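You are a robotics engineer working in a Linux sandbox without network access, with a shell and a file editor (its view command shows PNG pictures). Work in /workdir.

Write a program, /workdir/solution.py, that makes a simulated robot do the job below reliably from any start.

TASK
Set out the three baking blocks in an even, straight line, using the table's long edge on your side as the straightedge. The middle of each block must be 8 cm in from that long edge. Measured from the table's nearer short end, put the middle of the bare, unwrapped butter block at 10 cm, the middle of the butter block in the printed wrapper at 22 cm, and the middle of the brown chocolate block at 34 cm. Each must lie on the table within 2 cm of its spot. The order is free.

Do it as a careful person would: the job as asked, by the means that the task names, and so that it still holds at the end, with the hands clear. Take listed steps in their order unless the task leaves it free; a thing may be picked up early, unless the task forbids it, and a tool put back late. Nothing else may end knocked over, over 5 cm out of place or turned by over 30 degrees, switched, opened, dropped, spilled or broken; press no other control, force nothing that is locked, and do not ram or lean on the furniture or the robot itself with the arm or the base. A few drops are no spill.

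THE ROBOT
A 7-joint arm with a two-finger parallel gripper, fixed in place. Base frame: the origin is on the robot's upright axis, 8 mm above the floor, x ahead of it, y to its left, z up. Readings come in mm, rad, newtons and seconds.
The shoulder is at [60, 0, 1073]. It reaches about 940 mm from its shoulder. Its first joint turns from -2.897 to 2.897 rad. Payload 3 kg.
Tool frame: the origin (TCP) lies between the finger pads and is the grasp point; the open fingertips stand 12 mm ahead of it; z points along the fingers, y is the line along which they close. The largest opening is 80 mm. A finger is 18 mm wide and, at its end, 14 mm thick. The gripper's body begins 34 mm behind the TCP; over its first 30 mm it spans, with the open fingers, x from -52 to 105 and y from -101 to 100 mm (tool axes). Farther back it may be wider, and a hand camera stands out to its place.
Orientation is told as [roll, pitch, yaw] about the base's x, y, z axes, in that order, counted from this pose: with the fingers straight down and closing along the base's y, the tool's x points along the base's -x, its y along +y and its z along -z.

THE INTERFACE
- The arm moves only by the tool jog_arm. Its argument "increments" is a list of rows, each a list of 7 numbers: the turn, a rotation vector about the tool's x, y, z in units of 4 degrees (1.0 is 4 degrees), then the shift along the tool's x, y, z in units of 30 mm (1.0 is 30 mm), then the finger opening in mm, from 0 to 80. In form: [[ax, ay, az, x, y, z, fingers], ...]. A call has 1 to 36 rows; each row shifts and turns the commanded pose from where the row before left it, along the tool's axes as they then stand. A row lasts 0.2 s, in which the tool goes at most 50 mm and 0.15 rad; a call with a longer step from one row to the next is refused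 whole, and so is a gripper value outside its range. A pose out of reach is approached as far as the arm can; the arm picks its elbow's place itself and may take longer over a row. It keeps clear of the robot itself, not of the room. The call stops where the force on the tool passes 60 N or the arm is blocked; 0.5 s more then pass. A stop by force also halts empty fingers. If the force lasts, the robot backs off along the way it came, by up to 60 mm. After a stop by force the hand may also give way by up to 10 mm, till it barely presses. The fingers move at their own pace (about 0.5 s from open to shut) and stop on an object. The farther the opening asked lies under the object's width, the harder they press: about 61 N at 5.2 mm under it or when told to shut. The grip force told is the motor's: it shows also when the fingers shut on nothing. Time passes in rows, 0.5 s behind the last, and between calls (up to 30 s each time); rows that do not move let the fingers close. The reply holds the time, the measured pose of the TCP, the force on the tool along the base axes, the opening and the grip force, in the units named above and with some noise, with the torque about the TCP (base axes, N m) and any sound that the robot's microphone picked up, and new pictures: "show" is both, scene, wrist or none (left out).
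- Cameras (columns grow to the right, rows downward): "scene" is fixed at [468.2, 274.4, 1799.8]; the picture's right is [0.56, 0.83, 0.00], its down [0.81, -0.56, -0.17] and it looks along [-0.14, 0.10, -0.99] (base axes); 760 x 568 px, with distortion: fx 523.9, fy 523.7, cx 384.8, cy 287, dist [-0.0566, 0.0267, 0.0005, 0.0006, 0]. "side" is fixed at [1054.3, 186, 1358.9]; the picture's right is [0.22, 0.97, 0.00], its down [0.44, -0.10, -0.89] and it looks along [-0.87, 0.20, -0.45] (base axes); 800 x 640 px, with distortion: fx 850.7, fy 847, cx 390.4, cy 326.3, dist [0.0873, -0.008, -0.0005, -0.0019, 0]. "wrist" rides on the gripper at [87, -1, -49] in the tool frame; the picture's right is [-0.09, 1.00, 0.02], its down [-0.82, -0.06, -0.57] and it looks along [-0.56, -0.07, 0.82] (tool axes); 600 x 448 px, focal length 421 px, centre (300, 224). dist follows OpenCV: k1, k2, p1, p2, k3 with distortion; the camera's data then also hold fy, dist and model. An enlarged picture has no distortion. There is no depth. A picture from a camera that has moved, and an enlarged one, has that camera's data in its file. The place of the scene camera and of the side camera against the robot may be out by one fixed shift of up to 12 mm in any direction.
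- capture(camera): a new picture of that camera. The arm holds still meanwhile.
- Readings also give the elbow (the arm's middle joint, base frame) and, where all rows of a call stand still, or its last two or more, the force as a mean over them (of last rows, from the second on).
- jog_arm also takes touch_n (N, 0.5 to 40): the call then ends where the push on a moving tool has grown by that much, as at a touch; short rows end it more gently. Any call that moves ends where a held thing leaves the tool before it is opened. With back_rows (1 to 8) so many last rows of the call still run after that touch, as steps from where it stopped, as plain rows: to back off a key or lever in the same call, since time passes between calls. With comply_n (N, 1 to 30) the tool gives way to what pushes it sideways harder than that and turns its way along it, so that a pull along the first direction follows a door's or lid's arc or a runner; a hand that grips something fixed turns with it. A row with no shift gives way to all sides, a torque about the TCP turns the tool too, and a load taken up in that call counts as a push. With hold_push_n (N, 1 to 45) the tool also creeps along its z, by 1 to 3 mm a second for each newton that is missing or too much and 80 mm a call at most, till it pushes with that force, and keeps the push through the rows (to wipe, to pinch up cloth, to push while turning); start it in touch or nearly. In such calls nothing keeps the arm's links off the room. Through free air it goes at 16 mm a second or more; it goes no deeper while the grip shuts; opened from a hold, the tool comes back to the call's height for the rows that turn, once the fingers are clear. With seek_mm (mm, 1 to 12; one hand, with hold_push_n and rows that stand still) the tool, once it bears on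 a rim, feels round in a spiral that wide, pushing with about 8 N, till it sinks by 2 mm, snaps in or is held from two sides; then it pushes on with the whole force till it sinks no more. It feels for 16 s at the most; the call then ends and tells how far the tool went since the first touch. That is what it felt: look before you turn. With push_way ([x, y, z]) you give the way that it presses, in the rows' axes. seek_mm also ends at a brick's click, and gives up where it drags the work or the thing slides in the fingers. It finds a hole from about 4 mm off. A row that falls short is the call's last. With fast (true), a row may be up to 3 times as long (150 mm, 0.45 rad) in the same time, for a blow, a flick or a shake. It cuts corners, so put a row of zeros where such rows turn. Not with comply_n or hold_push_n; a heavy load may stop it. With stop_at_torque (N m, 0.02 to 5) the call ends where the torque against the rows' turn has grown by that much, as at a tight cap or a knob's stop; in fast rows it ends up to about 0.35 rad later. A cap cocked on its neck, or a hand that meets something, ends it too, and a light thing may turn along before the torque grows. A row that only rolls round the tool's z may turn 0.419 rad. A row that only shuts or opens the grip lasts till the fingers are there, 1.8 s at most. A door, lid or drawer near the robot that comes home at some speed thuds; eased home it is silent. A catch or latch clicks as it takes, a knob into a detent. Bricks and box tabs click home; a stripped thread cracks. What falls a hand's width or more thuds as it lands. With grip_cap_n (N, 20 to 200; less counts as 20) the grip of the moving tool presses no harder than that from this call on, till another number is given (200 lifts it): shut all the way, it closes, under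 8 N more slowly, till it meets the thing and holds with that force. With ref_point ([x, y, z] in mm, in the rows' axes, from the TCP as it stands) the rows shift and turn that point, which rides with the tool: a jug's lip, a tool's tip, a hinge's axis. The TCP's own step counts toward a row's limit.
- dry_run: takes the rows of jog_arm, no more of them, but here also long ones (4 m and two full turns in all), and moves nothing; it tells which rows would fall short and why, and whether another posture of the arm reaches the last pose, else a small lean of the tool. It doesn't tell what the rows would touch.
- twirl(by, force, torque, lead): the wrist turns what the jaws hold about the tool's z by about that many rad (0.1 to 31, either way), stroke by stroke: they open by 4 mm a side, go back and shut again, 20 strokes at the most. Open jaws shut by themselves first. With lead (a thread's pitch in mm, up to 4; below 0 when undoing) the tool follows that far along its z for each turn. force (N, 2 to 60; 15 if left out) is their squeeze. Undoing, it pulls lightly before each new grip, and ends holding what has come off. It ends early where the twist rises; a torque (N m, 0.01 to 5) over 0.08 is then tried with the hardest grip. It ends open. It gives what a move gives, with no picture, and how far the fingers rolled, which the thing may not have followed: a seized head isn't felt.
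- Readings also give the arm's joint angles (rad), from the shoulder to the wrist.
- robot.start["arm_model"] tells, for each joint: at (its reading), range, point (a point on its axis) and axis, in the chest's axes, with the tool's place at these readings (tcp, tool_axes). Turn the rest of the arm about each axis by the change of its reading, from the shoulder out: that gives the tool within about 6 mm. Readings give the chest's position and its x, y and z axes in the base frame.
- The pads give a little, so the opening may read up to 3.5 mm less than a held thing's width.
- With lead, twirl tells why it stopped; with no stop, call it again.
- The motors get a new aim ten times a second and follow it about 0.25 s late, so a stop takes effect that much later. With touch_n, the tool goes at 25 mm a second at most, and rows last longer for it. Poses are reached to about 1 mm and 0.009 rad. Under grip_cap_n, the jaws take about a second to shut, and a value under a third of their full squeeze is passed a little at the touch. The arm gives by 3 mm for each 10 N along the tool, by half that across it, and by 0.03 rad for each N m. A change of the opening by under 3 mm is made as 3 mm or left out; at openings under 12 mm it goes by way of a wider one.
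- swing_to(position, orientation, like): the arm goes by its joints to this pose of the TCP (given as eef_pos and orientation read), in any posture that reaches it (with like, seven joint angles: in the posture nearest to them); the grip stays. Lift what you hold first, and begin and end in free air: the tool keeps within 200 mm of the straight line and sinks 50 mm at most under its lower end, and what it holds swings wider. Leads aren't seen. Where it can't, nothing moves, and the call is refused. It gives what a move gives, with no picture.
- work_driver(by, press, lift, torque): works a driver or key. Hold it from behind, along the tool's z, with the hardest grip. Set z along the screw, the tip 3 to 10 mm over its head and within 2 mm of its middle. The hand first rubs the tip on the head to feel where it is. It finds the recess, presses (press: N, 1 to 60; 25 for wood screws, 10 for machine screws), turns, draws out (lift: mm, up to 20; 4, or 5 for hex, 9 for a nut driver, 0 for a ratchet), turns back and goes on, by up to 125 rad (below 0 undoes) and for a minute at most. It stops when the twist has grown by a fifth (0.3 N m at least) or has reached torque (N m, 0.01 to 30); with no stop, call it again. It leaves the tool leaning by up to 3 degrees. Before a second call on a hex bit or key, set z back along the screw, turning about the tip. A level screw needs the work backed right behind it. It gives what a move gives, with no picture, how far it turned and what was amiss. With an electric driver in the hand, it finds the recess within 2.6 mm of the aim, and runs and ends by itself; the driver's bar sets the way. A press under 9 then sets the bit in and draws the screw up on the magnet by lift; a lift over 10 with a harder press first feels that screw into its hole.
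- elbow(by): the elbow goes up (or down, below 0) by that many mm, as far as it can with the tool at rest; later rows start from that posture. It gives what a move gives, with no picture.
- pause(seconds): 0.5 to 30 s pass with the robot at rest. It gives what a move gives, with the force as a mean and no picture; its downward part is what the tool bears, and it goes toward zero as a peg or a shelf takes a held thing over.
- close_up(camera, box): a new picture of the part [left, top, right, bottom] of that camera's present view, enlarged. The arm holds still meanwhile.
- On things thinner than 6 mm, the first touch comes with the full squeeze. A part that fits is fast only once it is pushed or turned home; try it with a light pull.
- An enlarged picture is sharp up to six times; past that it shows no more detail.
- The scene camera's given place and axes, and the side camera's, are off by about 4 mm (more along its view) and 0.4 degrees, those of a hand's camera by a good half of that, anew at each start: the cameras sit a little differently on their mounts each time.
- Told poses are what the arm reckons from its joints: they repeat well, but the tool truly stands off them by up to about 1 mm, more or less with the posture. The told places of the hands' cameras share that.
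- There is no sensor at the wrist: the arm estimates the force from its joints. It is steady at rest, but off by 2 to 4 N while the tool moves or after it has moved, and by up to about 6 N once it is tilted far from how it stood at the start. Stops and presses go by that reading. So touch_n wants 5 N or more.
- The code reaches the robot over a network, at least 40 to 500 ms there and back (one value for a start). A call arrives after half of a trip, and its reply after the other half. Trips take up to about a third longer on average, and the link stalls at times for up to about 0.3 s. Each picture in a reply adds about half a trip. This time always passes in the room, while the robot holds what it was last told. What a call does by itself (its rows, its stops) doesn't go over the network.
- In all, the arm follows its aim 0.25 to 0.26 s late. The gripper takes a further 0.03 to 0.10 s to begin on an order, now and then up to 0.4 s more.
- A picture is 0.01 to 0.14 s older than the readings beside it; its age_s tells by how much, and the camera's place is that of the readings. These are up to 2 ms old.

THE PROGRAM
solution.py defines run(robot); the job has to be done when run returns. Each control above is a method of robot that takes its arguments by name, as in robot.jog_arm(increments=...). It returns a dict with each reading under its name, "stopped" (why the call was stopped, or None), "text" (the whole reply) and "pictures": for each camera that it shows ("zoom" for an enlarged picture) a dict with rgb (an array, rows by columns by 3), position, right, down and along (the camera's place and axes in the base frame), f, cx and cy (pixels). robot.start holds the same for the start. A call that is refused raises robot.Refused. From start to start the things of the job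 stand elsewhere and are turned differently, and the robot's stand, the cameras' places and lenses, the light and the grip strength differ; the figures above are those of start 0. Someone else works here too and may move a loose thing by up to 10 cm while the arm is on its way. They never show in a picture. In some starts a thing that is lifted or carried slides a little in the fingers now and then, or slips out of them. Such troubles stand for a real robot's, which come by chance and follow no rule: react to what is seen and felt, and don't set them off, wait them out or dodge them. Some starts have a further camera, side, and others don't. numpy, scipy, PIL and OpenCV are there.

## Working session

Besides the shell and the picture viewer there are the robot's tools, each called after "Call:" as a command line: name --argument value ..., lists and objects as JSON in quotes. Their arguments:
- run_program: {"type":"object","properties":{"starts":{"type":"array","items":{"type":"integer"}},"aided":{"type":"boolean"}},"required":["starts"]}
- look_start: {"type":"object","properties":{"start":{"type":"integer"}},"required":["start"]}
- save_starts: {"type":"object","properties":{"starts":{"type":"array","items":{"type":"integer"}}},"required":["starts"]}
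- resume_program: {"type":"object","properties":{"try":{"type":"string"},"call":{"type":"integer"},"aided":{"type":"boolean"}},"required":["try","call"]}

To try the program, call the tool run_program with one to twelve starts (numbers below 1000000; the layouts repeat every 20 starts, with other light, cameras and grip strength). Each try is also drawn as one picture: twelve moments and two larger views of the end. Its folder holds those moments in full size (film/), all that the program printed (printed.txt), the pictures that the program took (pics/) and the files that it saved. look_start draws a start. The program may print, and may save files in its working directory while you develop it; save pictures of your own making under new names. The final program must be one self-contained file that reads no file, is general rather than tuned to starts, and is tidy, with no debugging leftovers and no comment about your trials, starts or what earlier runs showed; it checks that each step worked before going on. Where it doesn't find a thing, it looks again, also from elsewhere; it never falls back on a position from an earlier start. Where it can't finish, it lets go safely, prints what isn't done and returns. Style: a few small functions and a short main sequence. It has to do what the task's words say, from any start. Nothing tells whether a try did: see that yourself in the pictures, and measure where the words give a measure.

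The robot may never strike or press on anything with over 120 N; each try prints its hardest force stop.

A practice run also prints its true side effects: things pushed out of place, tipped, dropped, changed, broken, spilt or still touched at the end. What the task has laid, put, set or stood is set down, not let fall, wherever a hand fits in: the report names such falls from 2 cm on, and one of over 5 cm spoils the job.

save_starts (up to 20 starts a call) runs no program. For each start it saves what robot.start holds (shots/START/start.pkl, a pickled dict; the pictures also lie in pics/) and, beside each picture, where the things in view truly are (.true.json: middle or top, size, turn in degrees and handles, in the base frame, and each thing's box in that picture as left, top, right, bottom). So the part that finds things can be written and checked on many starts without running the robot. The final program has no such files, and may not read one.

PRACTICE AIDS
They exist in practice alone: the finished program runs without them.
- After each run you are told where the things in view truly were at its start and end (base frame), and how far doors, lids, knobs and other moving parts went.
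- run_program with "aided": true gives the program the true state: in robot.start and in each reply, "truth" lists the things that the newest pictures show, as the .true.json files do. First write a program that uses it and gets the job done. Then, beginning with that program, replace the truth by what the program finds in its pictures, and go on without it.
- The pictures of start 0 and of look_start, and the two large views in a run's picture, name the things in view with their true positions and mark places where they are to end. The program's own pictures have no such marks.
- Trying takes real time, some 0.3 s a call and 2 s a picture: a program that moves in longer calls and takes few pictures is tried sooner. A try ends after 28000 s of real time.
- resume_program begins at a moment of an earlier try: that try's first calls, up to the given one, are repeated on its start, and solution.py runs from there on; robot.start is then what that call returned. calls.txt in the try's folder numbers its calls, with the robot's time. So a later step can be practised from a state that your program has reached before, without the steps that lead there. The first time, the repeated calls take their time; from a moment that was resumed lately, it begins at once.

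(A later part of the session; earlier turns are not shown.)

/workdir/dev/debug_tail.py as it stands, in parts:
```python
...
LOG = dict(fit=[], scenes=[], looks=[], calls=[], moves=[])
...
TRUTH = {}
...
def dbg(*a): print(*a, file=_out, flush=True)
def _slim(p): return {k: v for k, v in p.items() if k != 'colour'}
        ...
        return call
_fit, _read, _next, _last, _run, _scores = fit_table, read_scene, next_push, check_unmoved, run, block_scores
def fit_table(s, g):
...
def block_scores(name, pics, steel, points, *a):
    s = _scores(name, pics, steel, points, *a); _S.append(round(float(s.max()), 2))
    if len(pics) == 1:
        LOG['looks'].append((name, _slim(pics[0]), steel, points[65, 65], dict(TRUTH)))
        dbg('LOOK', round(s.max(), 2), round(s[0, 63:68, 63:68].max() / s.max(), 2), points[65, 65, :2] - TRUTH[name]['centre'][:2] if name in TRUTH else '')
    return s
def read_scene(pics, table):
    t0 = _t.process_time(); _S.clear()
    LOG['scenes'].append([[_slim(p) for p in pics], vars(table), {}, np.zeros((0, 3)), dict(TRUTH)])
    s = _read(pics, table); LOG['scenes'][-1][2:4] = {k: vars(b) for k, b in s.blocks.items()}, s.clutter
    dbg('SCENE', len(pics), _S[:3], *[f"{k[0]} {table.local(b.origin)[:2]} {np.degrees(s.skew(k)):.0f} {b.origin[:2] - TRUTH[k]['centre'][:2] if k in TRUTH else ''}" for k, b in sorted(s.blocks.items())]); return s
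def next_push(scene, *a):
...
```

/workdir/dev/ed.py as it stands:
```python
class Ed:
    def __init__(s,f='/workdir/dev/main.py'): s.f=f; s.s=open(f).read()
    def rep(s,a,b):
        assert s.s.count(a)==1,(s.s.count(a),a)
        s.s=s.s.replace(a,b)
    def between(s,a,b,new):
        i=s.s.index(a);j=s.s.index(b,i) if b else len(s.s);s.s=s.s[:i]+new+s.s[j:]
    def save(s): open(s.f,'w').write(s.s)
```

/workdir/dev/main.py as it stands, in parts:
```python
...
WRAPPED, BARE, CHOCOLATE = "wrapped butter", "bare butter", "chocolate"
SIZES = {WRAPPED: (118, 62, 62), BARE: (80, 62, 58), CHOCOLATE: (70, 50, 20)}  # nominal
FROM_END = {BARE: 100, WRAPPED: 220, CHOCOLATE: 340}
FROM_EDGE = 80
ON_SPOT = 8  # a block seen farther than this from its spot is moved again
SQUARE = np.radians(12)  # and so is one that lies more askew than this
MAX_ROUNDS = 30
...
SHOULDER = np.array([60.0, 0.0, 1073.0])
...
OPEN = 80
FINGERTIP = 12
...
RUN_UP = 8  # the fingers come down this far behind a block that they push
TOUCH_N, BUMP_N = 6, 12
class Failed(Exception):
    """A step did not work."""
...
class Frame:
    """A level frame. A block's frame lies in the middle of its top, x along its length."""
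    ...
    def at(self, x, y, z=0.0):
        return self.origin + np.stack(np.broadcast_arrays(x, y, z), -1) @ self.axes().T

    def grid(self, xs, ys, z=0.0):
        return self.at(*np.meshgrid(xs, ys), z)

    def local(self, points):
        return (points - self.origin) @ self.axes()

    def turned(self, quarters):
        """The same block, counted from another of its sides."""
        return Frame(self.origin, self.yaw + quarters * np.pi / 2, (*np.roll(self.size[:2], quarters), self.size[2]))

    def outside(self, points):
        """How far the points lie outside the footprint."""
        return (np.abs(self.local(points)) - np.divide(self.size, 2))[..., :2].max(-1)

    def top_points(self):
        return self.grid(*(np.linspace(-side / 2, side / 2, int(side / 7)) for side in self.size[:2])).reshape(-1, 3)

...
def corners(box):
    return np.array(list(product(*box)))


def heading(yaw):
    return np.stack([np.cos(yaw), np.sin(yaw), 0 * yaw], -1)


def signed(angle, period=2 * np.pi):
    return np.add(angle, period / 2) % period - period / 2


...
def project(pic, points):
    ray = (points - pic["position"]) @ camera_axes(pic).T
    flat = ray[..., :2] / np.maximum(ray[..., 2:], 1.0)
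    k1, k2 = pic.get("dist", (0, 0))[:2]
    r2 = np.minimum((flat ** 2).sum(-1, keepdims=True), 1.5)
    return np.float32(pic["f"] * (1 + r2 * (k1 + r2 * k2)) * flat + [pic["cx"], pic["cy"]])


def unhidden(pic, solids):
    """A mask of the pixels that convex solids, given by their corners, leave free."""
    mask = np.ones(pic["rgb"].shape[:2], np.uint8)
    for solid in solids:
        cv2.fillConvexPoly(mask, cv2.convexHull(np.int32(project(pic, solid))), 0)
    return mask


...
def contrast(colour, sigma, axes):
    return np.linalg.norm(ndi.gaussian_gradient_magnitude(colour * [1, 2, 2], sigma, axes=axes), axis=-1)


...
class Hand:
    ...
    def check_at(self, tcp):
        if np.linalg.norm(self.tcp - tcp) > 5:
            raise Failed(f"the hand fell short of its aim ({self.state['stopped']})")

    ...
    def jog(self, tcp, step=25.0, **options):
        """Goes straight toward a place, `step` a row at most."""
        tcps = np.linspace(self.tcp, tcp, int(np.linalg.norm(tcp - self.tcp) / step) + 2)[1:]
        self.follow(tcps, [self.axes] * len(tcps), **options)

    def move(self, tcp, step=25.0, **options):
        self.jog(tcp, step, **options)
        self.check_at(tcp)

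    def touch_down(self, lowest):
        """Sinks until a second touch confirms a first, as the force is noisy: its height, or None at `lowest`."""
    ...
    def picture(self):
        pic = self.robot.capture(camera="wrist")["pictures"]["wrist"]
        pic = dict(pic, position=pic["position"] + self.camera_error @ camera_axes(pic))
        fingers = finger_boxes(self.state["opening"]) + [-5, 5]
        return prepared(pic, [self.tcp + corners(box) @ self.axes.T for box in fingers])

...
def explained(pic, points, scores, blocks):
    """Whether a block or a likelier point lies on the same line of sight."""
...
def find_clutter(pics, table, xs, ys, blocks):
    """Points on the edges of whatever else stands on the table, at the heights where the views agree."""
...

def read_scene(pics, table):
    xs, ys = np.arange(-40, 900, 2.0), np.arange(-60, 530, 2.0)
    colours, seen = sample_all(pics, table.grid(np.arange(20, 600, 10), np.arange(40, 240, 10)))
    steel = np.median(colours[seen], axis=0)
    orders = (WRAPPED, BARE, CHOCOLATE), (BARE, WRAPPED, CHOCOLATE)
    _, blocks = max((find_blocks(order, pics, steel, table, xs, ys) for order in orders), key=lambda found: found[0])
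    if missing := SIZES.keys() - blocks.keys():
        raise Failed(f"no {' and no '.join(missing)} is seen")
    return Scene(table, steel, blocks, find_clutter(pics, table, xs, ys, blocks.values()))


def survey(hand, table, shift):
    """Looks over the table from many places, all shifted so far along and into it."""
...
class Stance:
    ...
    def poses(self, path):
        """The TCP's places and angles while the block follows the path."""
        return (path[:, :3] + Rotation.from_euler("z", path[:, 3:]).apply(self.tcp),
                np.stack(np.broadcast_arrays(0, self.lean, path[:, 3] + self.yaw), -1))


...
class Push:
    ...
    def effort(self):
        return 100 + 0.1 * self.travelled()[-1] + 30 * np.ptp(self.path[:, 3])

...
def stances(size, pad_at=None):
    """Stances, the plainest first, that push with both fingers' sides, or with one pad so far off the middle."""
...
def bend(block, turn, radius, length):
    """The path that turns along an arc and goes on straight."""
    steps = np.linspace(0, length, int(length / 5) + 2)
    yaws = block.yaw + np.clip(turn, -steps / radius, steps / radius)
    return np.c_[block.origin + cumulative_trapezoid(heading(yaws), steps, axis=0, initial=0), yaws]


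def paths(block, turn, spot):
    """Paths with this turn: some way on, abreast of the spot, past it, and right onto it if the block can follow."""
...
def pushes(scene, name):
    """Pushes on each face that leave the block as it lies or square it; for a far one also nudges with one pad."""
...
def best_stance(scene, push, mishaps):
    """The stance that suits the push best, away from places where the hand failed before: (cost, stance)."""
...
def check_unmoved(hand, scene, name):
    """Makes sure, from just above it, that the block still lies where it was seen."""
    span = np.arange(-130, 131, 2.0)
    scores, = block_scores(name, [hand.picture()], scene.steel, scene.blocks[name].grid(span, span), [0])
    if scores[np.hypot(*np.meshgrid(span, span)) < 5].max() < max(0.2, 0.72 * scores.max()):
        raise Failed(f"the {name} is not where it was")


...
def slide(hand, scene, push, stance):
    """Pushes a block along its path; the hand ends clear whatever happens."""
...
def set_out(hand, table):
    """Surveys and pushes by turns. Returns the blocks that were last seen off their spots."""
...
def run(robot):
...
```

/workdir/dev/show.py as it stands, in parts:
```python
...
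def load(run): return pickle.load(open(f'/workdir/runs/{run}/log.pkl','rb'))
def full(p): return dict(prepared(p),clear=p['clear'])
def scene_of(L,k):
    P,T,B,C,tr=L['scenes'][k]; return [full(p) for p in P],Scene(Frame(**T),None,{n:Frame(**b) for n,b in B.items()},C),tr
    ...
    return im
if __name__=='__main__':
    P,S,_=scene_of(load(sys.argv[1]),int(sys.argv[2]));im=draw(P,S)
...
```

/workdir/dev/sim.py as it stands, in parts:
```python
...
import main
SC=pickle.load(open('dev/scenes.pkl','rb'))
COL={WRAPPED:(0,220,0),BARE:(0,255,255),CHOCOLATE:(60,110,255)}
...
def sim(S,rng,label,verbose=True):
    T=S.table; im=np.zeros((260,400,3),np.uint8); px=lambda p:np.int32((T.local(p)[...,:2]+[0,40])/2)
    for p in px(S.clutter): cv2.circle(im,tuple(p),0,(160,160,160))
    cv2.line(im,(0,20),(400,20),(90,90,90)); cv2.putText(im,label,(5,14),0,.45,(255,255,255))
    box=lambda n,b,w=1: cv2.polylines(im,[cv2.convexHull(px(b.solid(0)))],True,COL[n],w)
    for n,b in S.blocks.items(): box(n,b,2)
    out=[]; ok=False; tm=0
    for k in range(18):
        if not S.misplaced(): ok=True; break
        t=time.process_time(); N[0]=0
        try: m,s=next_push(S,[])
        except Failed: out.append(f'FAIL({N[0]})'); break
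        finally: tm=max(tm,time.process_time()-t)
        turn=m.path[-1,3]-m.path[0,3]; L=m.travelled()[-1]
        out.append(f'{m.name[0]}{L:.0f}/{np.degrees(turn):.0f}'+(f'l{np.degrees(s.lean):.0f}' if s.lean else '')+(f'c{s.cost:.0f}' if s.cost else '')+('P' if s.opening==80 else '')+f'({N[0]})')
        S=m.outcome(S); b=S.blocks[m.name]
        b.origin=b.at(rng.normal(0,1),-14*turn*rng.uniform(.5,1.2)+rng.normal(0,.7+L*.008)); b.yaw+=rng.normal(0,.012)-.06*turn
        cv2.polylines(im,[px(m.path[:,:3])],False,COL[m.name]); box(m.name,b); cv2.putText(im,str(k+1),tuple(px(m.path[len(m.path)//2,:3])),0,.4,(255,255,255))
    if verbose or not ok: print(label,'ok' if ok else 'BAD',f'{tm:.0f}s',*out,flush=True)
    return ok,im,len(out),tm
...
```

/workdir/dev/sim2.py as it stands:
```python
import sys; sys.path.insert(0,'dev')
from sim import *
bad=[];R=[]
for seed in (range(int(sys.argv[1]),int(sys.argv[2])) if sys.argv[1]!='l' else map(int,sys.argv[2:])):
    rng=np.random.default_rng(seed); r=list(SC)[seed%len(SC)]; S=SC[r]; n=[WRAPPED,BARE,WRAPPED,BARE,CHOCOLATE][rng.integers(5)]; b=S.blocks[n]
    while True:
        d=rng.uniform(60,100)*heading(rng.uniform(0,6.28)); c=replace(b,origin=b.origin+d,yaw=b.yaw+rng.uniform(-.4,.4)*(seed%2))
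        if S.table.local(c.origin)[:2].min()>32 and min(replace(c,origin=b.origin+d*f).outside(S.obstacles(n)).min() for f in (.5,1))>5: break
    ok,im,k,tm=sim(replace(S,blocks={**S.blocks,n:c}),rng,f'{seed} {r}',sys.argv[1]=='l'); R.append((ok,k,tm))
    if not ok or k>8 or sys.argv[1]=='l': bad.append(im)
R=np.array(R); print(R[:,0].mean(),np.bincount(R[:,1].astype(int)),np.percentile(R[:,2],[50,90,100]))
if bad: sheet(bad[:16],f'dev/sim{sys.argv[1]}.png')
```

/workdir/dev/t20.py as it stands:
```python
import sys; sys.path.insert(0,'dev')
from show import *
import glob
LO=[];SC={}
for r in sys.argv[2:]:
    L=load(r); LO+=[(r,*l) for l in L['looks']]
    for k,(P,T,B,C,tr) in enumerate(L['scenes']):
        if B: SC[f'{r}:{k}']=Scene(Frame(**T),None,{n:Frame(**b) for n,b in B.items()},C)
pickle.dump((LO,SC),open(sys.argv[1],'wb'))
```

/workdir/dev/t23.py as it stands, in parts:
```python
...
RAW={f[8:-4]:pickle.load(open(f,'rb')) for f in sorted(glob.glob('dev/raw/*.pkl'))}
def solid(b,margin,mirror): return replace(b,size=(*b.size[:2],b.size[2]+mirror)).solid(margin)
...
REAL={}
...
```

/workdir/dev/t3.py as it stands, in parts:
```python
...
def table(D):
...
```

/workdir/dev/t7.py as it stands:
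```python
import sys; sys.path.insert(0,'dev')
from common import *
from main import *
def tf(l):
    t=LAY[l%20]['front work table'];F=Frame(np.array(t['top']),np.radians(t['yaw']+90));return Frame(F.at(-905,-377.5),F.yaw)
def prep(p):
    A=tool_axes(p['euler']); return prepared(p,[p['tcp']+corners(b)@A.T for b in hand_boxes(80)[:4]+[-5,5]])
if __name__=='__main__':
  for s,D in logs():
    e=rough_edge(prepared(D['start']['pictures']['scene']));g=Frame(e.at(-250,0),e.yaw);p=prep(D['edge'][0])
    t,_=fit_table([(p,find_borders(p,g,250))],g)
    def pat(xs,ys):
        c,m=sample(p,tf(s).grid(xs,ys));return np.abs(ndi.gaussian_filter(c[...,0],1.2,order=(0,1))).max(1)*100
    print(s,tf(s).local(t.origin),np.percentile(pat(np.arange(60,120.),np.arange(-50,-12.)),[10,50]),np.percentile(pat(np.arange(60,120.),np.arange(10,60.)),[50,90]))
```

```bash
cd /workdir; cat > dev/t24.py <<'E'
import sys; sys.path.insert(0,'dev')
from show import *
LO=sum((pickle.load(open(f'dev/{f}.pkl','rb'))[0] for f in ('r24','r26')),[])
def outline(pic,block,w=14):
    hull=cv2.convexHull(project(pic,block.solid(-1)))[:,0]
    out=[]
    for a,b in zip(hull,np.roll(hull,-1,0)):
        L=np.linalg.norm(b-a); n=(b-a)[::-1]*[1,-1]/L
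        px=np.float32(np.linspace(a,b,int(L/4)+2)[:,None]+np.arange(-w,w+1)[:,None]*n)
        c=cv2.remap(pic['colour'],px,None,cv2.INTER_LINEAR); seen=cv2.remap(pic['clear'],px,None,cv2.INTER_NEAREST).all(1)
        g=contrast(ndi.uniform_filter1d(c,3,0),1,(1,))
        out+=list((g.max(1)-np.median(g,1))[seen])
    return np.array(out)
if __name__=='__main__':
  rng=np.random.default_rng(0); R=[]
  for r,name,pic,steel,c,tr in LO:
    p=full(pic); b=Frame(c,np.radians(tr[name]['yaw']),SIZES[name]); d=np.linalg.norm(c[:2]-tr[name]['centre'][:2])
    f=lambda b:[(o>t).sum()/max(len(o),1) for o in [outline(p,b)] for t in (.02,.035,.05)]
    sh=[np.max([f(replace(b,origin=c+D*heading(a))) for a in b.yaw+np.arange(8)*np.pi/4],0) for D in (15,30,60,90)]
    R.append((r,name,d,f(b),sh,len(outline(p,b))))
  np.set_printoptions(precision=2,suppress=True)
  for n in SIZES:
    U=[x for x in R if x[1]==n and x[2]<6]
    print(n,len(U),'unmoved min/5%',np.percentile([x[3] for x in U],[0,5,50],0).T.tolist().__repr__()[:0],np.percentile([x[3] for x in U],[0,5,50],0).T.ravel(), min(x[5] for x in U))
    print('  shifted max',np.max([x[4] for x in U],0).T.ravel(),' med',np.median([x[4] for x in U],0).T.ravel())
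  for x in R:
    if x[2]>=6: print(x[:2],round(x[2]),np.array(x[3]))
E
OMP_NUM_THREADS=1 python3 dev/t24.py
```

```text
wrapped butter 23 unmoved min/5%  [0.99 0.99 1.   0.97 0.97 0.99 0.92 0.93 0.97] 234
  shifted max [0.85 0.8  0.87 0.71 0.8  0.76 0.78 0.63 0.74 0.74 0.74 0.61]  med [0.78 0.74 0.77 0.56 0.73 0.69 0.7  0.48 0.69 0.67 0.66 0.44]
bare butter 32 unmoved min/5%  [0.98 0.99 1.   0.9  0.94 0.99 0.75 0.84 0.98] 210
  shifted max [0.69 0.64 0.5  0.84 0.66 0.54 0.4  0.67 0.59 0.52 0.38 0.55]  med [0.55 0.5  0.36 0.38 0.51 0.46 0.29 0.31 0.48 0.42 0.24 0.26]
chocolate 45 unmoved min/5%  [0.54 0.62 0.97 0.39 0.5  0.94 0.18 0.25 0.84] 152
  shifted max [0.85 0.83 0.66 0.85 0.73 0.64 0.57 0.74 0.68 0.58 0.42 0.7 ]  med [0.66 0.48 0.39 0.43 0.58 0.44 0.32 0.36 0.51 0.37 0.28 0.23]
('023_start0', 'wrapped butter') 90 [0. 0. 0.]
('024_start4', 'chocolate') 6 [0.56 0.39 0.22]
('024_start4', 'chocolate') 6 [0.51 0.42 0.18]
('024_start4', 'chocolate') 6 [0.58 0.4  0.18]
('024_start4', 'chocolate') 7 [0.56 0.41 0.18]
('024_start4', 'chocolate') 7 [0.54 0.41 0.23]
('024_start4', 'chocolate') 6 [0.54 0.43 0.18]
('024_start4', 'chocolate') 7 [0.54 0.42 0.18]
('024_start4', 'chocolate') 7 [0.55 0.42 0.16]
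('024_start4', 'chocolate') 6 [0.58 0.43 0.16]
('024_start4', 'chocolate') 7 [0.58 0.5  0.18]
('024_start4', 'chocolate') 6 [0.57 0.47 0.17]
('024_start4', 'chocolate') 6 [0.6  0.51 0.43]
('024_start4', 'chocolate') 7 [0.57 0.47 0.14]
('024_start7', 'bare butter') 81 [0.13 0.1  0.06]
('024_start8', 'bare butter') 77 [0.15 0.1  0.07]
('026_start2', 'bare butter') 101 [0.01 0.01 0.01]
('026_start18', 'wrapped butter') 84 [0.25 0.15 0.1 ]
('026_start6', 'bare butter') 95 [0.09 0.08 0.03]
```

```bash
cd /workdir; OMP_NUM_THREADS=1 python3 - <<'E'
import sys; sys.path.insert(0,'dev')
from t24 import *
def outline2(pic,block,w,k):
    hull=cv2.convexHull(project(pic,block.solid(-1)))[:,0]
    out=[]
    for a,b in zip(hull,np.roll(hull,-1,0)):
        L=np.linalg.norm(b-a); n=(b-a)[::-1]*[1,-1]/L
        px=np.float32(np.linspace(a,b,int(L/4)+2)[:,None]+np.arange(-w,w+1)[:,None]*n)
        c=cv2.remap(pic['colour'],px,None,cv2.INTER_LINEAR,borderMode=cv2.BORDER_REPLICATE); seen=cv2.remap(pic['clear'],px,None,cv2.INTER_NEAREST).all(1)
        g=contrast(ndi.uniform_filter1d(c,k,0),1,(1,))
        out+=list((g.max(1)-np.median(g,1))[seen])
    return np.array(out)
np.set_printoptions(precision=2,suppress=True,linewidth=200)
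D=[(r,name,full(pic),Frame(c,np.radians(tr[name]['yaw']),SIZES[name])) for r,name,pic,steel,c,tr in LO if np.linalg.norm(c[:2]-tr[name]['centre'][:2])<6 and not(name==CHOCOLATE and r in('024_start4','024_start6'))]
for w,k in ((14,3),(14,9),(20,9),(24,9)):
  for n in SIZES:
    f=lambda p,b:[(o>t).mean() for o in [outline2(p,b,w,k)] for t in (.01,.015,.02,.03)]
    U=np.array([f(p,b) for r,name,p,b in D if name==n]); rng=np.random.default_rng(0)
    M=np.array([f(p,replace(b,origin=b.origin+rng.uniform(20,70)*heading(rng.uniform(0,6.3)))) for r,name,p,b in D if name==n for _ in range(20)])
    print(w,k,n[0],len(U),'min',U.min(0),'moved 95',np.nanpercentile(M,95,0),'99',np.nanpercentile(M,99,0))
E
```

```text
14 3 w 23 min [1.   1.   0.99 0.98] moved 95 [0.77 0.72 0.69 0.66] 99 [0.86 0.84 0.81 0.77]
14 3 b 32 min [0.99 0.99 0.98 0.94] moved 95 [0.5  0.46 0.42 0.37] 99 [0.59 0.54 0.51 0.47]
14 3 c 40 min [0.95 0.93 0.88 0.83] moved 95 [0.51 0.48 0.45 0.41] 99 [0.65 0.62 0.59 0.55]
14 9 w 23 min [1.   1.   1.   0.99] moved 95 [0.8  0.78 0.75 0.67] 99 [0.89 0.86 0.82 0.77]
14 9 b 32 min [1.   1.   0.98 0.93] moved 95 [0.48 0.44 0.39 0.34] 99 [0.54 0.51 0.49 0.47]
14 9 c 40 min [0.98 0.94 0.9  0.85] moved 95 [0.51 0.47 0.42 0.36] 99 [0.64 0.6  0.57 0.54]
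20 9 w 23 min [1.   1.   1.   0.99] moved 95 [0.88 0.84 0.81 0.75] 99 [0.93 0.9  0.87 0.82]
20 9 b 32 min [1.   1.   0.98 0.93] moved 95 [0.55 0.52 0.46 0.4 ] 99 [0.65 0.6  0.54 0.5 ]
20 9 c 40 min [0.98 0.94 0.91 0.86] moved 95 [0.6  0.56 0.54 0.48] 99 [0.75 0.7  0.66 0.6 ]
24 9 w 23 min [1.   1.   1.   0.99] moved 95 [0.92 0.88 0.85 0.79] 99 [0.96 0.93 0.9  0.86]
24 9 b 32 min [1.   1.   0.99 0.95] moved 95 [0.59 0.55 0.5  0.43] 99 [0.71 0.65 0.57 0.53]
24 9 c 40 min [0.98 0.94 0.91 0.86] moved 95 [0.66 0.61 0.58 0.52] 99 [0.81 0.77 0.75 0.63]
```

```bash
cd /workdir; python3 - <<'E'
import sys; sys.path.insert(0,'dev')
from ed import Ed
e=Ed()
e.rep('''@dataclass
class Frame:''','''@dataclass(eq=False)
class Frame:''')
e.rep("from functools import cache","from functools import cache, lru_cache")
e.rep("from itertools import chain, count, product","from itertools import count, product")
e.rep('''    def solid(self, margin):
        x, y = np.divide(self.size[:2], 2) + margin
        return self.at(*corners([(-x, x), (-y, y), (-self.size[2], 0)]).T)''','''    def solid(self, margin=0, below=0):
        """The block's corners, moved out by a margin and down by some more."""
        x, y = np.divide(self.size[:2], 2) + margin
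        return self.at(*corners([(-x, x), (-y, y), (-self.size[2] - below, 0)]).T)''')
e.between('def sample(pic, points):','def sample_all','''def sample_pixels(pic, pixels):
    """The picture's colours at a grid of pixels, and whether the view is clear there."""
    colour = cv2.remap(pic["colour"], pixels, None, cv2.INTER_LINEAR, borderMode=cv2.BORDER_REPLICATE)
    return colour, cv2.remap(pic["clear"], pixels, None, cv2.INTER_NEAREST) > 0


def sample(pic, points):
    return sample_pixels(pic, project(pic, points))


''')
e.between('    def touch_down(self, lowest):','    def set_fingers','''    def feel_toward(self, tcp, step):
        """Creeps on until a second touch confirms a first, as the force is noisy: where that was, or None."""
        touch = None
        while True:
            self.jog(tcp, step, touch_n=TOUCH_N)
            if not self.state["stopped"]:
                return None
            if touch is not None and np.linalg.norm(self.tcp - tcp) > np.linalg.norm(touch - tcp) - 2:
                return touch
            touch = self.tcp

''')
e.rep('''    height = hand.touch_down(place[2] - 50)
''','''    touch = hand.feel_toward(place - [0, 0, 50], step=2)
''')
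e.rep("if height is None:","if touch is None:")
e.rep("height - FINGERTIP))","touch[2] - FINGERTIP))")
e.rep("points, turns, others=()):","points, turns, others):")
e.between('def explained(','def find_clutter','''def explained(pic, points, scores, blocks):
    """Whether a likelier point lies on the same line of sight, or a block, or its mirror image in the steel."""
    pixels = project(pic, points)
    rivals = np.array([scores[near].max() for near in KDTree(pixels).query_ball_point(pixels, 4)])
    on_blocks = pic["clear"] & ~unhidden(pic, [block.solid(margin=9, below=30) for block in blocks])
    _, (covered,) = sample_pixels(dict(pic, clear=on_blocks), pixels[None])
    return (scores < 0.8 * rivals) | (covered & (scores < 0.6))


''')
e.between('    points = table.grid(xs, ys, height)[sharp]','    points[:, 2] = points','''    points, score = table.grid(xs, ys, height)[sharp], score[sharp]
    other = np.all([block.outside(points) > 9 for block in blocks], axis=0)
    other &= sum(explained(pic, points, score, blocks) for pic in pics) < 3
    points, evidence = points[other], np.minimum(score[other] - 0.2, 0.1)
    points = points[[evidence[near].sum() > 0.7 for near in KDTree(points).query_ball_point(points, 20)]]
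''')
e.between('@dataclass\nclass Scene:','def read_scene','''@cache
def spot_of(table, name):
    return table.at(FROM_END[name], FROM_EDGE, SIZES[name][2])


def skew_of(table, block):
    return signed(block.yaw - table.yaw, np.pi / 2)


def work_left(table, name, block):
    """A rough measure of the effort that a block still takes; none if it lies square on its spot."""
    distance, skew = np.linalg.norm(block.origin - spot_of(table, name)), abs(skew_of(table, block))
    return W[0] + W[1] * distance + 100 * skew if distance > ON_SPOT or skew > SQUARE else 0


W = [170, 0.5, 0, 4]


@dataclass
class Scene:
    table: Frame
    blocks: dict
    clutter: np.ndarray

    def misplaced(self):
        """The work left for each block that has some."""
        return {name: work for name, block in self.blocks.items() if (work := work_left(self.table, name, block))}

    def obstacles(self, name):
        return np.vstack([self.clutter] + [self.blocks[other].top_points() for other in self.blocks if other != name])

    def layout(self):
        """A key that scenes share if their blocks lie nearly alike."""
        return tuple((*block.origin // W[3], signed(block.yaw, np.pi) // 0.1, block.size) for block in self.blocks.values())


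''')
e.rep("Scene(table, steel, blocks,","Scene(table, blocks,")
e.between('    def outcome(self, scene):','\n\ndef spread','''    def result(self):
        return Frame(self.path[-1, :3], self.path[-1, 3], self.size).turned(int(self.size[0] < self.size[1]))

    def outcome(self, scene):
        return replace(scene, blocks={**scene.blocks, self.name: self.result()})
''')
e.rep(" // 0.1, block.size) for"," // 0.1) for")
e.between('def pushes(scene, name):','def block_crowding','''def pushes(table, name, block):
    """Pushes on each face that leave the block as it lies or square it; for a far one also nudges with one pad."""
    skew, spot = skew_of(table, block), spot_of(table, name)
    quarter = np.copysign(np.pi / 2, skew)
    for face in map(block.turned, range(4)):
        for turn in -skew, quarter - skew, 0 if abs(skew) > 0.1 else -quarter - skew:
            yield from (Push(name, face.size, path, stances(face.size)) for path in paths(face, turn, spot))
        if np.linalg.norm(face.origin - SHOULDER) > 780 and face.size[0] < OPEN - 2 * RUN_UP:
            for pad_at, length in product((-22, -12, 12, 22), (45, 90)):
                radius = (face.size[0] ** 2 + face.size[1] ** 2) / abs(4 * pad_at)
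                path = bend(face, -np.copysign(np.pi, pad_at), radius, length)
                yield Push(name, face.size, path, stances(face.size, pad_at))


@lru_cache(maxsize=300)
def rated_pushes(table, name, block):
    """Each push with its effort less the work that it gets done."""
    before = work_left(table, name, block)
    return [(push.effort() + work_left(table, name, push.result()) - before, push) for push in pushes(table, name, block)]


''')
e.between('def work_left(scene):','# ---------------------------------------------------------------- moving','''def outcomes(start, mishaps):
    """Scenes that series of pushes lead to, the most promising first, each with its first push and stance."""
    queue, ticket, known = [(0, 0, start, None, None, None)], count(1), set()
    while queue:
        rating, _, scene, unchecked, first, last = heappop(queue)
        after = unchecked.outcome(scene) if unchecked else scene
        if (layout := (after.layout(), *after.misplaced())) in known:
            continue
        if unchecked:
            cost, stance = best_stance(scene, unchecked, mishaps)
            if stance:
                heappush(queue, (rating + cost, next(ticket), after, None, first or (unchecked, stance), unchecked.name))
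            continue
        known.add(layout)
        yield scene, first
        for name, block in scene.blocks.items():
            switch = W[2] * (last in layout and last != name)
            for change, push in rated_pushes(scene.table, name, block):
                heappush(queue, (rating + change + switch, next(ticket), scene, push, first, last))


def next_push(start, mishaps):
    """The push and stance that begin a cheap way to get all blocks onto their spots, or else the nearest to it."""
    least, best = np.inf, None
    for scene, first in islice(outcomes(start, mishaps), 1500):
        if (work := sum(scene.misplaced().values())) < least:
            least, best = work, first
        if not work:
            break
    if not best:
        raise Failed("the hand has no room to push the blocks")
    return best


''')
e.rep("from itertools import count, product","from itertools import count, islice, product")
e.between('def check_unmoved(','def come_down','''def outline_shows(pic, block):
    """Whether the picture has sharp edges along most of where the block's outline should be."""
    outline, sharp = cv2.convexHull(project(pic, block.solid(margin=-1)))[:, 0], []
    for start, end in zip(outline, np.roll(outline, -1, axis=0)):
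        length = np.linalg.norm(end - start)
        across = np.outer(np.arange(-14, 15), (end - start)[::-1] * [1, -1] / length)
        colour, seen = sample_pixels(pic, np.float32(np.linspace(start, end, int(length / 4) + 2)[:, None] + across))
        change = contrast(ndi.uniform_filter1d(colour, 3, axis=0), 1, (1,))
        sharp.extend((change.max(1) - np.median(change, axis=1) > 0.018)[seen.all(1)])
    return sum(sharp) > 0.75 * len(sharp)


''')
e.rep('''    check_unmoved(hand, scene, push.name)
''','''    if not outline_shows(hand.picture(), scene.blocks[push.name]):
        raise Failed(f"the {push.name} is not where it was")
''')
e.rep('''    hand.move(start, step=3, touch_n=TOUCH_N)
''','''    if hand.feel_toward(start, step=3) is not None:
        raise Failed(f"the fingers met something on their way down to the {push.name}")
    hand.check_at(start)
''')
e.save()
E
sed -i 's/Scene(Frame(\*\*T),None,/Scene(Frame(**T),/' dev/show.py dev/t20.py
cat > dev/mkscenes.py <<'E'
import sys; sys.path.insert(0,'dev')
from show import *
import os
SC=pickle.load(open('dev/scenes2.pkl','rb')) if os.path.exists('dev/scenes2.pkl') else {}
for r in sys.argv[1:]:
    P,S,_=scene_of(load(r),0)
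    S.clutter=find_clutter(P,S.table,np.arange(-40, 900, 2.0), np.arange(-60, 530, 2.0),S.blocks.values())
    SC[f"L{int(r.split('start')[1])%20}"]=S
pickle.dump(dict(sorted(SC.items(),key=lambda x:int(x[0][1:]))),open('dev/scenes2.pkl','wb'))
E
export OMP_NUM_THREADS=1; python3 dev/mkscenes.py $(ls runs | grep -E '^02[34]_') 026_start15 026_start18 026_start19
python3 - <<'E'
import sys; sys.path.insert(0,'/workdir/dev')
from show import *
A=pickle.load(open('dev/scenes2.pkl','rb'));B=pickle.load(open('dev/scenes.pkl','rb'))
for k in('L13','L17'): A[k]=Scene(B[k].table,B[k].blocks,B[k].clutter)
pickle.dump(dict(sorted(A.items(),key=lambda x:int(x[0][1:]))),open('dev/scenes2.pkl','wb'))
E
sed -i 's/scenes.pkl/scenes2.pkl/' dev/sim.py
python3 - <<'E'
s=open('/workdir/dev/sim.py').read()
s=s.replace("S=m.outcome(S); b=S.blocks[m.name]","S=m.outcome(S); b=S.blocks[m.name]=Frame(m.path[-1,:3],m.path[-1,3],m.size)")
s=s.replace("N=[0];","import os\nif 'W' in os.environ: main.W[:]=eval(os.environ['W'])\nN=[0];")
open('/workdir/dev/sim.py','w').write(s)
E
python3 dev/sim.py
```

```text
L0 ok 2s b200/30(251) w327/0(286) c45/-0l20c14(251) c110/-0(32) c175/0(3) c23/-1(1)
L1 ok 1s b370/17(80) w332/0(77) c272/0(36) c162/-0(3) c42/1(1)
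L2 ok 1s b438/-71l10c17(181) w382/-0(230) b15/-4(167) c277/90l-29c26(126) c191/0(4) c24/5(1)
L3 ok 0s b347/-52c20(10) w317/0(10) b11/-3(9) c254/-91(7) c38/-5(1)
L4 ok 0s b387/34(45) w420/1(45) c150/1(45) c183/0l10c7(3) c42/1(1)
L5 ok 2s b386/-19(229) w323/0(248) c267/0(192) c241/-90l-10c13(22) c79/-5(1)
L6 ok 0s b304/-16(17) c372/-90l-20c14(16) c30/0(7) w284/0(3) w110/1(1)
L7 ok 1s b309/39(187) c136/0(194) c10/-1(105) w12/-6c10(99) w294/0(6) w130/5(1)
L8 ok 2s b438/38(179) w469/-2(283) b10/2(285) c45/0l20c20(195) c232/1(34) c168/-1(3) c43/-0(1)
L9 ok 3s b344/-52l10c7(450) w231/0(656) b11/-3(500) c90/-33l29c50P(246) c295/0l-29c20(37) c104/31(2) c41/2(1)
L10 ok 1s b435/53(76) w440/0(68) w12/-1(46) b11/3(39) c182/0(37) c168/-1(3) c43/-0(1)
L11 ok 0s b435/16(20) w361/0(19) c252/-91l-10c7(19) c96/-5(1)
L13 ok 0s b284/-15(28) c269/-90(26) c29/-6(10) w348/0(4) w105/1(1)
L15 ok 1s b293/-2(174) w293/0(193) c45/0l20c20(212) c314/-0(34) c167/1(3) c43/-1(1)
L17 ok 1s b363/-57(55) w401/0(58) b12/-4(29) c182/-89l-29c26(25) c45/-5(1)
L18 ok 0s b381/-3(41) w321/0(44) c328/0l-20c14(40) c181/-0(3) c42/1(1)
L19 ok 5s b361/69(504) w408/0(878) b45/4(881) b8/0(551) c45/-24l29c26(483) c233/0(38) c125/22(3) c37/2(1)
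```

```bash
cd /workdir; export OMP_NUM_THREADS=1; (W="[170,.5,0,4]" timeout 560 python3 dev/sim2.py 0 68 > /tmp/s1.txt & W="[250,.5,100,6]" timeout 560 python3 dev/sim2.py 00 68 > /tmp/s2.txt; wait); cat /tmp/s1.txt; echo; cat /tmp/s2.txt
```

```text
(no output)
```

```bash
cd /workdir; export OMP_NUM_THREADS=1; sed -i "s/f'{seed} {r}',sys.argv\[1\]=='l')/f'{seed} {r}')/" dev/sim2.py; (W="[170,.5,0,4]" timeout 2400 python3 dev/sim2.py 0 102 > /tmp/s1.txt & W="[250,.5,100,6]" timeout 2400 python3 dev/sim2.py 00 102 > /tmp/s2.txt; wait); tail -1 /tmp/s1.txt /tmp/s2.txt
```

```text
Still running in the background as job /tmp/bash_jobs.1000/0e1301eba3f3 (pid 7300).
```

```bash
cd /workdir; for f in /tmp/s1.txt /tmp/s2.txt; do tail -n 1 $f; awk '$3=="BAD" || NF>12 || $4+0>12' $f | cut -c1-260; done
```

```text
0.9901960784313726 [ 0  0  0  0  7 28 37 25  3  2] [ 0.9  3.6 74.6]
2 L2 ok 75s b438/-71l10c17(15047) w382/-0(16328) b9/-4(16943) c45/-17l45c61P(15797) c90/-33l45c67P(1058) c110/-43l-29c20(291) c201/-3(34) c196/-1(3) c45/-1(1)
15 L18 ok 18s b381/-3(4573) w321/0(2594) c90/-61l45c67P(2138) c90/33l20c44P(470) c169/0(44) c146/16(3) c34/1(1)
26 L9 BAD 57s b344/-52l10c7(15324) w231/0(16613) b11/-3(17889) FAIL(15898)
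38 L4 ok 8s w45/-13(951) w45/13(1587) b460/34c20(230) b9/3(231) w45/1(227) w431/-1(44) c150/1(44) c181/0l10c7(3) c43/-1(1)
0.9901960784313726 [ 0  0  0  0  7 28 37 25  3  2] [ 0.9  3.6 74.6]
0.9901960784313726 [ 0  0  0  0  7 26 39 25  3  1  1] [ 0.8  3.1 66.1]
2 L2 ok 66s b438/-71l10c17(12880) w382/-0(15045) b9/-4(15185) c45/-17l45c61P(5045) c90/-33l45c67P(787) c110/-43l-29c20(287) c201/-3(34) c196/-1(3) c45/-1(1)
26 L9 BAD 51s b344/-52l10c7(12263) w231/0(13951) b11/-3(15119) FAIL(13222)
38 L4 ok 16s w45/-13(1419) c184/1l10c7(4561) c104/0(3408) w45/13(1901) b447/34c10(685) b89/1(675) w45/23(671) w110/0(76) w369/69(11) w138/4(1)
0.9901960784313726 [ 0  0  0  0  7 26 39 25  3  1  1] [ 0.8  3.1 66.1]
```

View /workdir/dev/sim00.png

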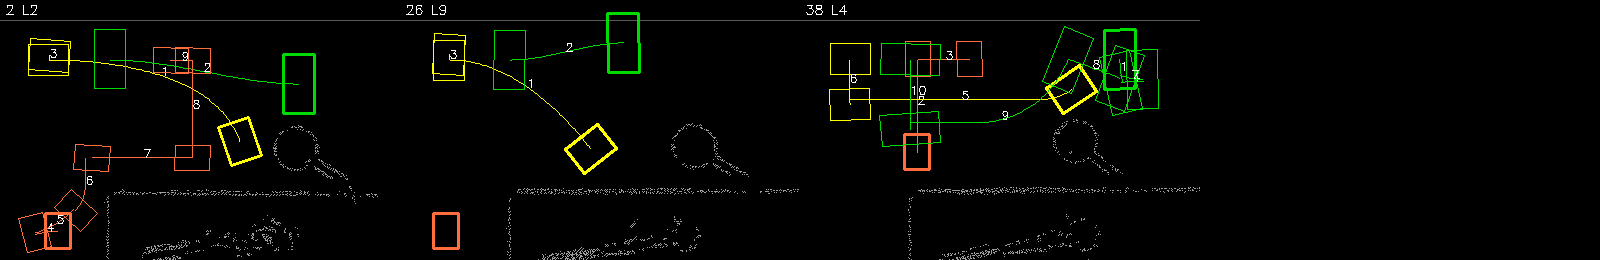

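```bash
cd /workdir; python3 - <<'E'
import sys; sys.path.insert(0,'dev')
from ed import Ed
e=Ed()
e.rep("W[0] + W[1] * distance","170 + 0.5 * distance")
e.rep('''W = [170, 0.5, 0, 4]


''','')
e.rep("block.origin // W[3]","block.origin // 4")
e.between('def outcomes(','def next_push','''def outcomes(start, mishaps):
    """Scenes that series of pushes lead to, the most promising first, each with its first push and stance."""
    queue, ticket, known = [(0, 0, start, None, None)], count(1), set()
    while queue:
        rating, _, scene, unchecked, first = heappop(queue)
        after = unchecked.outcome(scene) if unchecked else scene
        if after.layout() in known:
            continue
        if unchecked:
            cost, stance = best_stance(scene, unchecked, mishaps)
            if stance:
                heappush(queue, (rating + cost, next(ticket), after, None, first or (unchecked, stance)))
            continue
        known.add(scene.layout())
        yield scene, first
        for name, block in scene.blocks.items():
            for change, push in rated_pushes(scene.table, name, block):
                heappush(queue, (rating + change, next(ticket), scene, push, first))


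''')
e.rep('''        return tuple((*block.origin // 4, signed(block.yaw, np.pi) // 0.1) for block in self.blocks.values())''','''        places = [(*block.origin[:2] // 4, signed(block.yaw, np.pi) // 0.1) for block in self.blocks.values()]
        return *places, *self.misplaced()''')
e.between('def set_out(','def run(','''def set_out(hand, table):
    """Surveys and pushes by turns. Returns the blocks that were last seen off their spots."""
    left, mishaps, setbacks, shifts = list(SIZES), [], 0, [(0, 0), (40, -35), (-35, 10)]
    for rounds_left in reversed(range(MAX_ROUNDS)):
        push = None
        try:
            scene = survey(hand, table, shifts[0])
            if not (left := list(scene.misplaced())) or not rounds_left:
                break
            push, stance = next_push(scene, mishaps)
            slide(hand, scene, push, stance)
            setbacks = 0
        except Failed as trouble:
            print(f"Setback: {trouble}.")
            if (setbacks := setbacks + 1) > MAX_SETBACKS:
                break
            shifts.append(shifts.pop(0))
            if push:
                mishaps.append(stance.poses(push.path)[0][0])
    return left


''')
e.rep("MAX_ROUNDS = 30\n","MAX_ROUNDS = 30\nMAX_SETBACKS = 8  # in a row\n")
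e.save()
E
sed -i "/main.W/d" dev/sim.py; export OMP_NUM_THREADS=1; python3 dev/sim.py | tail -4; cat dev/main.py dev/debug_tail.py > solution.py; sed -i 's/, check_unmoved, run/, None, run/' dev/debug_tail.py
python3 - <<'E'
s=open('/workdir/dev/debug_tail.py').read()
a=s.index("    if len(pics) == 1:"); b=s.index("    return s\n",a)
s=s[:a]+s[b:]
s=s.replace("def read_scene(","""_outl = outline_shows
def outline_shows(pic, block):
    name = [n for n in SIZES if SIZES[n][2] == block.size[2]][0]; r = _outl(pic, block)
    LOG['looks'].append((name, _slim(pic), block.yaw, block.origin, dict(TRUTH)))
    dbg('LOOK', r, block.origin[:2] - TRUTH[name]['centre'][:2] if name in TRUTH else ''); return r
def read_scene(""").replace("s.skew(k)","skew_of(table, b)")
open('/workdir/dev/debug_tail.py','w').write(s)
E
cat dev/main.py dev/debug_tail.py > solution.py; python3 -c "import solution"; python3 - <<'E'
import sys; sys.path.insert(0,'/workdir/dev')
from t23 import *
for thr in (.5,.7,1):
    G=[];Lo=[]
    for r,R in RAW.items():
        for k,P,S,tr,p,s in R:
            blocks=S.blocks.values()
            o=np.all([b.outside(p)>9 for b in blocks],0)&(sum(explained(dict(pic,rgb=pic['clear'],colour=pic['clear']),p,s,blocks) for pic in P)<3)
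            c,ev_=p[o],np.minimum(s[o]-.2,.1); c=c[[ev_[n].sum()>thr for n in KDTree(c).query_ball_point(c,20)]];c[:,2]=c[:,2].clip(S.table.origin[2]+14)
            zone=lambda q:(S.table.local(q)[:,0]<750)&((S.table.local(q)[:,1]<335)|(S.table.local(q)[:,0]<205))
            g=zone(c)&(KDTree(REAL[r][:,:2]).query(c[:,:2])[0]>25)
            rl=REAL[r][zone(REAL[r])]; lost=KDTree(c).query(rl)[0]>15
            G.append(g.sum());Lo.append(lost.sum())
    print(thr,np.count_nonzero(G),sum(G),np.count_nonzero(Lo),sum(Lo))
E
```

```text
L15 ok 1s b293/-2(174) w293/0(193) c45/0l20c20(212) c314/-0(34) c167/1(3) c43/-1(1)
L17 ok 1s b363/-57(55) w401/0(58) b12/-4(29) c182/-89l-29c26(25) c45/-5(1)
L18 ok 0s b381/-3(41) w321/0(44) c328/0l-20c14(40) c181/-0(3) c42/1(1)
L19 ok 4s b361/69(504) w408/0(878) b45/4(881) b8/0(551) c45/-24l29c26(483) c233/0(38) c125/22(3) c37/2(1)
0.5 1 27 26 218
0.7 1 27 29 264
1 0 0 44 408
```

Call:
run_program --starts '[9,19,12,14,16,2,13,17]' --aided true

```text
start 9: the program ran to its end; ended at 573 s after 299 calls; force stops 0; side effects: none; picture: runs/027_start9/film.png
truly, at the start (base frame, mm): opened butter block middle [607.0, 492.0, 919.0], turned -83.0 degrees; butter block middle [505.0, 293.0, 921.0], turned -134.0 degrees; chocolate block middle [451.0, 783.0, 900.0], turned -134.0 degrees
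truly, at the end (base frame, mm): opened butter block middle [281.0, 563.0, 919.0], turned -134.0 degrees; butter block middle [368.0, 480.0, 921.0], turned -134.0 degrees; chocolate block middle [456.0, 394.0, 900.0], turned -134.0 degrees; steel measuring cup middle [797.0, 335.0, 921.0], turned -12.0 degrees
Setback: the push on the bare butter met resistance.
Setback: the push on the chocolate met resistance.
All three blocks lie on their spots.

start 19: the program ran to its end; ended at 796 s after 329 calls; force stops 0; side effects: none; picture: runs/027_start19/film.png
truly, at the start (base frame, mm): opened butter block middle [485.0, 320.0, 912.0], turned 72.0 degrees; front work table top [1055.0, 269.0, 883.0], turned -130.0 degrees; butter block middle [662.0, 224.0, 914.0], turned -130.0 degrees; chocolate block middle [474.0, 701.0, 893.0], turned -130.0 degrees
truly, at the end (base frame, mm): opened butter block middle [243.0, 557.0, 912.0], turned 135.0 degrees; front work table top [1055.0, 269.0, 883.0], turned -130.0 degrees; butter block middle [340.0, 475.0, 914.0], turned -129.0 degrees; chocolate block middle [434.0, 399.0, 893.0], turned 141.0 degrees
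Setback: the wrapped butter is not where it was.
All three blocks lie on their spots.

start 12: the program ran to its end; ended at 872 s after 393 calls; force stops 0; side effects: none; picture: runs/027_start12/film.png
truly, at the start (base frame, mm): opened butter block middle [581.0, 206.0, 921.0], turned -5.0 degrees; front work table top [1049.0, 118.0, 892.0], turned -136.0 degrees; butter block middle [699.0, 100.0, 923.0], turned -136.0 degrees; chocolate block middle [470.0, 577.0, 902.0], turned -136.0 degrees
truly, at the end (base frame, mm): opened butter block middle [282.0, 490.0, 921.0], turned 43.0 degrees; front work table top [1049.0, 118.0, 892.0], turned -136.0 degrees; butter block middle [364.0, 406.0, 923.0], turned -137.0 degrees; chocolate block middle [445.0, 320.0, 902.0], turned 133.0 degrees
Setback: the bare butter is not where it was.
All three blocks lie on their spots.

start 14: the program ran to its end; ended at 500 s after 267 calls; force stops 0; side effects: none; picture: runs/027_start14/film.png
truly, at the start (base frame, mm): opened butter block middle [455.0, 296.0, 910.0], turned 99.0 degrees; front work table top [1038.0, 73.0, 881.0], turned -139.0 degrees; butter block middle [567.0, 187.0, 912.0], turned -139.0 degrees; chocolate block middle [473.0, 501.0, 891.0], turned -139.0 degrees
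truly, at the end (base frame, mm): opened butter block middle [288.0, 483.0, 910.0], turned 131.0 degrees; front work table top [1038.0, 73.0, 881.0], turned -139.0 degrees; butter block middle [369.0, 393.0, 912.0], turned -139.0 degrees; chocolate block middle [447.0, 305.0, 891.0], turned 131.0 degrees; steel measuring cup middle [768.0, 179.0, 912.0], turned -95.0 degrees
All three blocks lie on their spots.

start 16: the program ran to its end; ended at 305 s after 171 calls; force stops 0; side effects: none; picture: runs/027_start16/film.png
truly, at the start (base frame, mm): opened butter block middle [467.0, 340.0, 919.0], turned -47.0 degrees; butter block middle [634.0, 378.0, 921.0], turned -131.0 degrees; chocolate block middle [567.0, 557.0, 900.0], turned -131.0 degrees
truly, at the end (base frame, mm): opened butter block middle [251.0, 594.0, 919.0], turned -47.0 degrees; butter block middle [341.0, 515.0, 921.0], turned -131.0 degrees; chocolate block middle [431.0, 435.0, 900.0], turned -131.0 degrees; steel measuring cup middle [790.0, 343.0, 920.0], turned -54.0 degrees
All three blocks lie on their spots.

start 2: the program ran to its end; ended at 780 s after 366 calls; force stops 0; side effects: none; picture: runs/027_start2/film.png
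truly, at the start (base frame, mm): opened butter block middle [684.0, 333.0, 919.0], turned -156.0 degrees; butter block middle [681.0, 169.0, 921.0], turned -137.0 degrees; chocolate block middle [578.0, 660.0, 900.0], turned -137.0 degrees
truly, at the end (base frame, mm): opened butter block middle [307.0, 500.0, 919.0], turned 133.0 degrees; butter block middle [390.0, 413.0, 921.0], turned -137.0 degrees; chocolate block middle [473.0, 325.0, 900.0], turned -137.0 degrees; steel measuring cup middle [817.0, 252.0, 921.0], turned -13.0 degrees
All three blocks lie on their spots.

start 13: the program ran to its end; ended at 366 s after 203 calls; force stops 0; side effects: none; picture: runs/027_start13/film.png
truly, at the start (base frame, mm): opened butter block middle [454.0, 480.0, 912.0], turned -27.0 degrees; butter block middle [606.0, 339.0, 914.0], turned -132.0 degrees; chocolate block middle [361.0, 665.0, 893.0], turned -132.0 degrees
truly, at the end (base frame, mm): opened butter block middle [190.0, 575.0, 912.0], turned -41.0 degrees; butter block middle [279.0, 498.0, 914.0], turned -132.0 degrees; chocolate block middle [369.0, 417.0, 893.0], turned 138.0 degrees; steel measuring cup middle [742.0, 377.0, 913.0], turned -40.0 degrees
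All three blocks lie on their spots.

start 17: the program ran to its end; ended at 516 s after 268 calls; force stops 0; side effects: none; picture: runs/027_start17/film.png
truly, at the start (base frame, mm): opened butter block middle [584.0, 457.0, 922.0], turned 17.0 degrees; front work table top [1067.0, 295.0, 893.0], turned -130.0 degrees; butter block middle [663.0, 259.0, 924.0], turned -130.0 degrees; chocolate block middle [513.0, 564.0, 903.0], turned -130.0 degrees
truly, at the end (base frame, mm): opened butter block middle [265.0, 589.0, 922.0], turned -34.0 degrees; front work table top [1067.0, 295.0, 893.0], turned -130.0 degrees; butter block middle [359.0, 515.0, 924.0], turned -130.0 degrees; chocolate block middle [449.0, 436.0, 903.0], turned 140.0 degrees; steel measuring cup middle [841.0, 373.0, 923.0], turned -21.0 degrees
Leaving out one view of the corner: the table's edge is not in view.
Setback: the push on the wrapped butter met resistance.
Setback: the push on the chocolate met resistance.
All three blocks lie on their spots.
```

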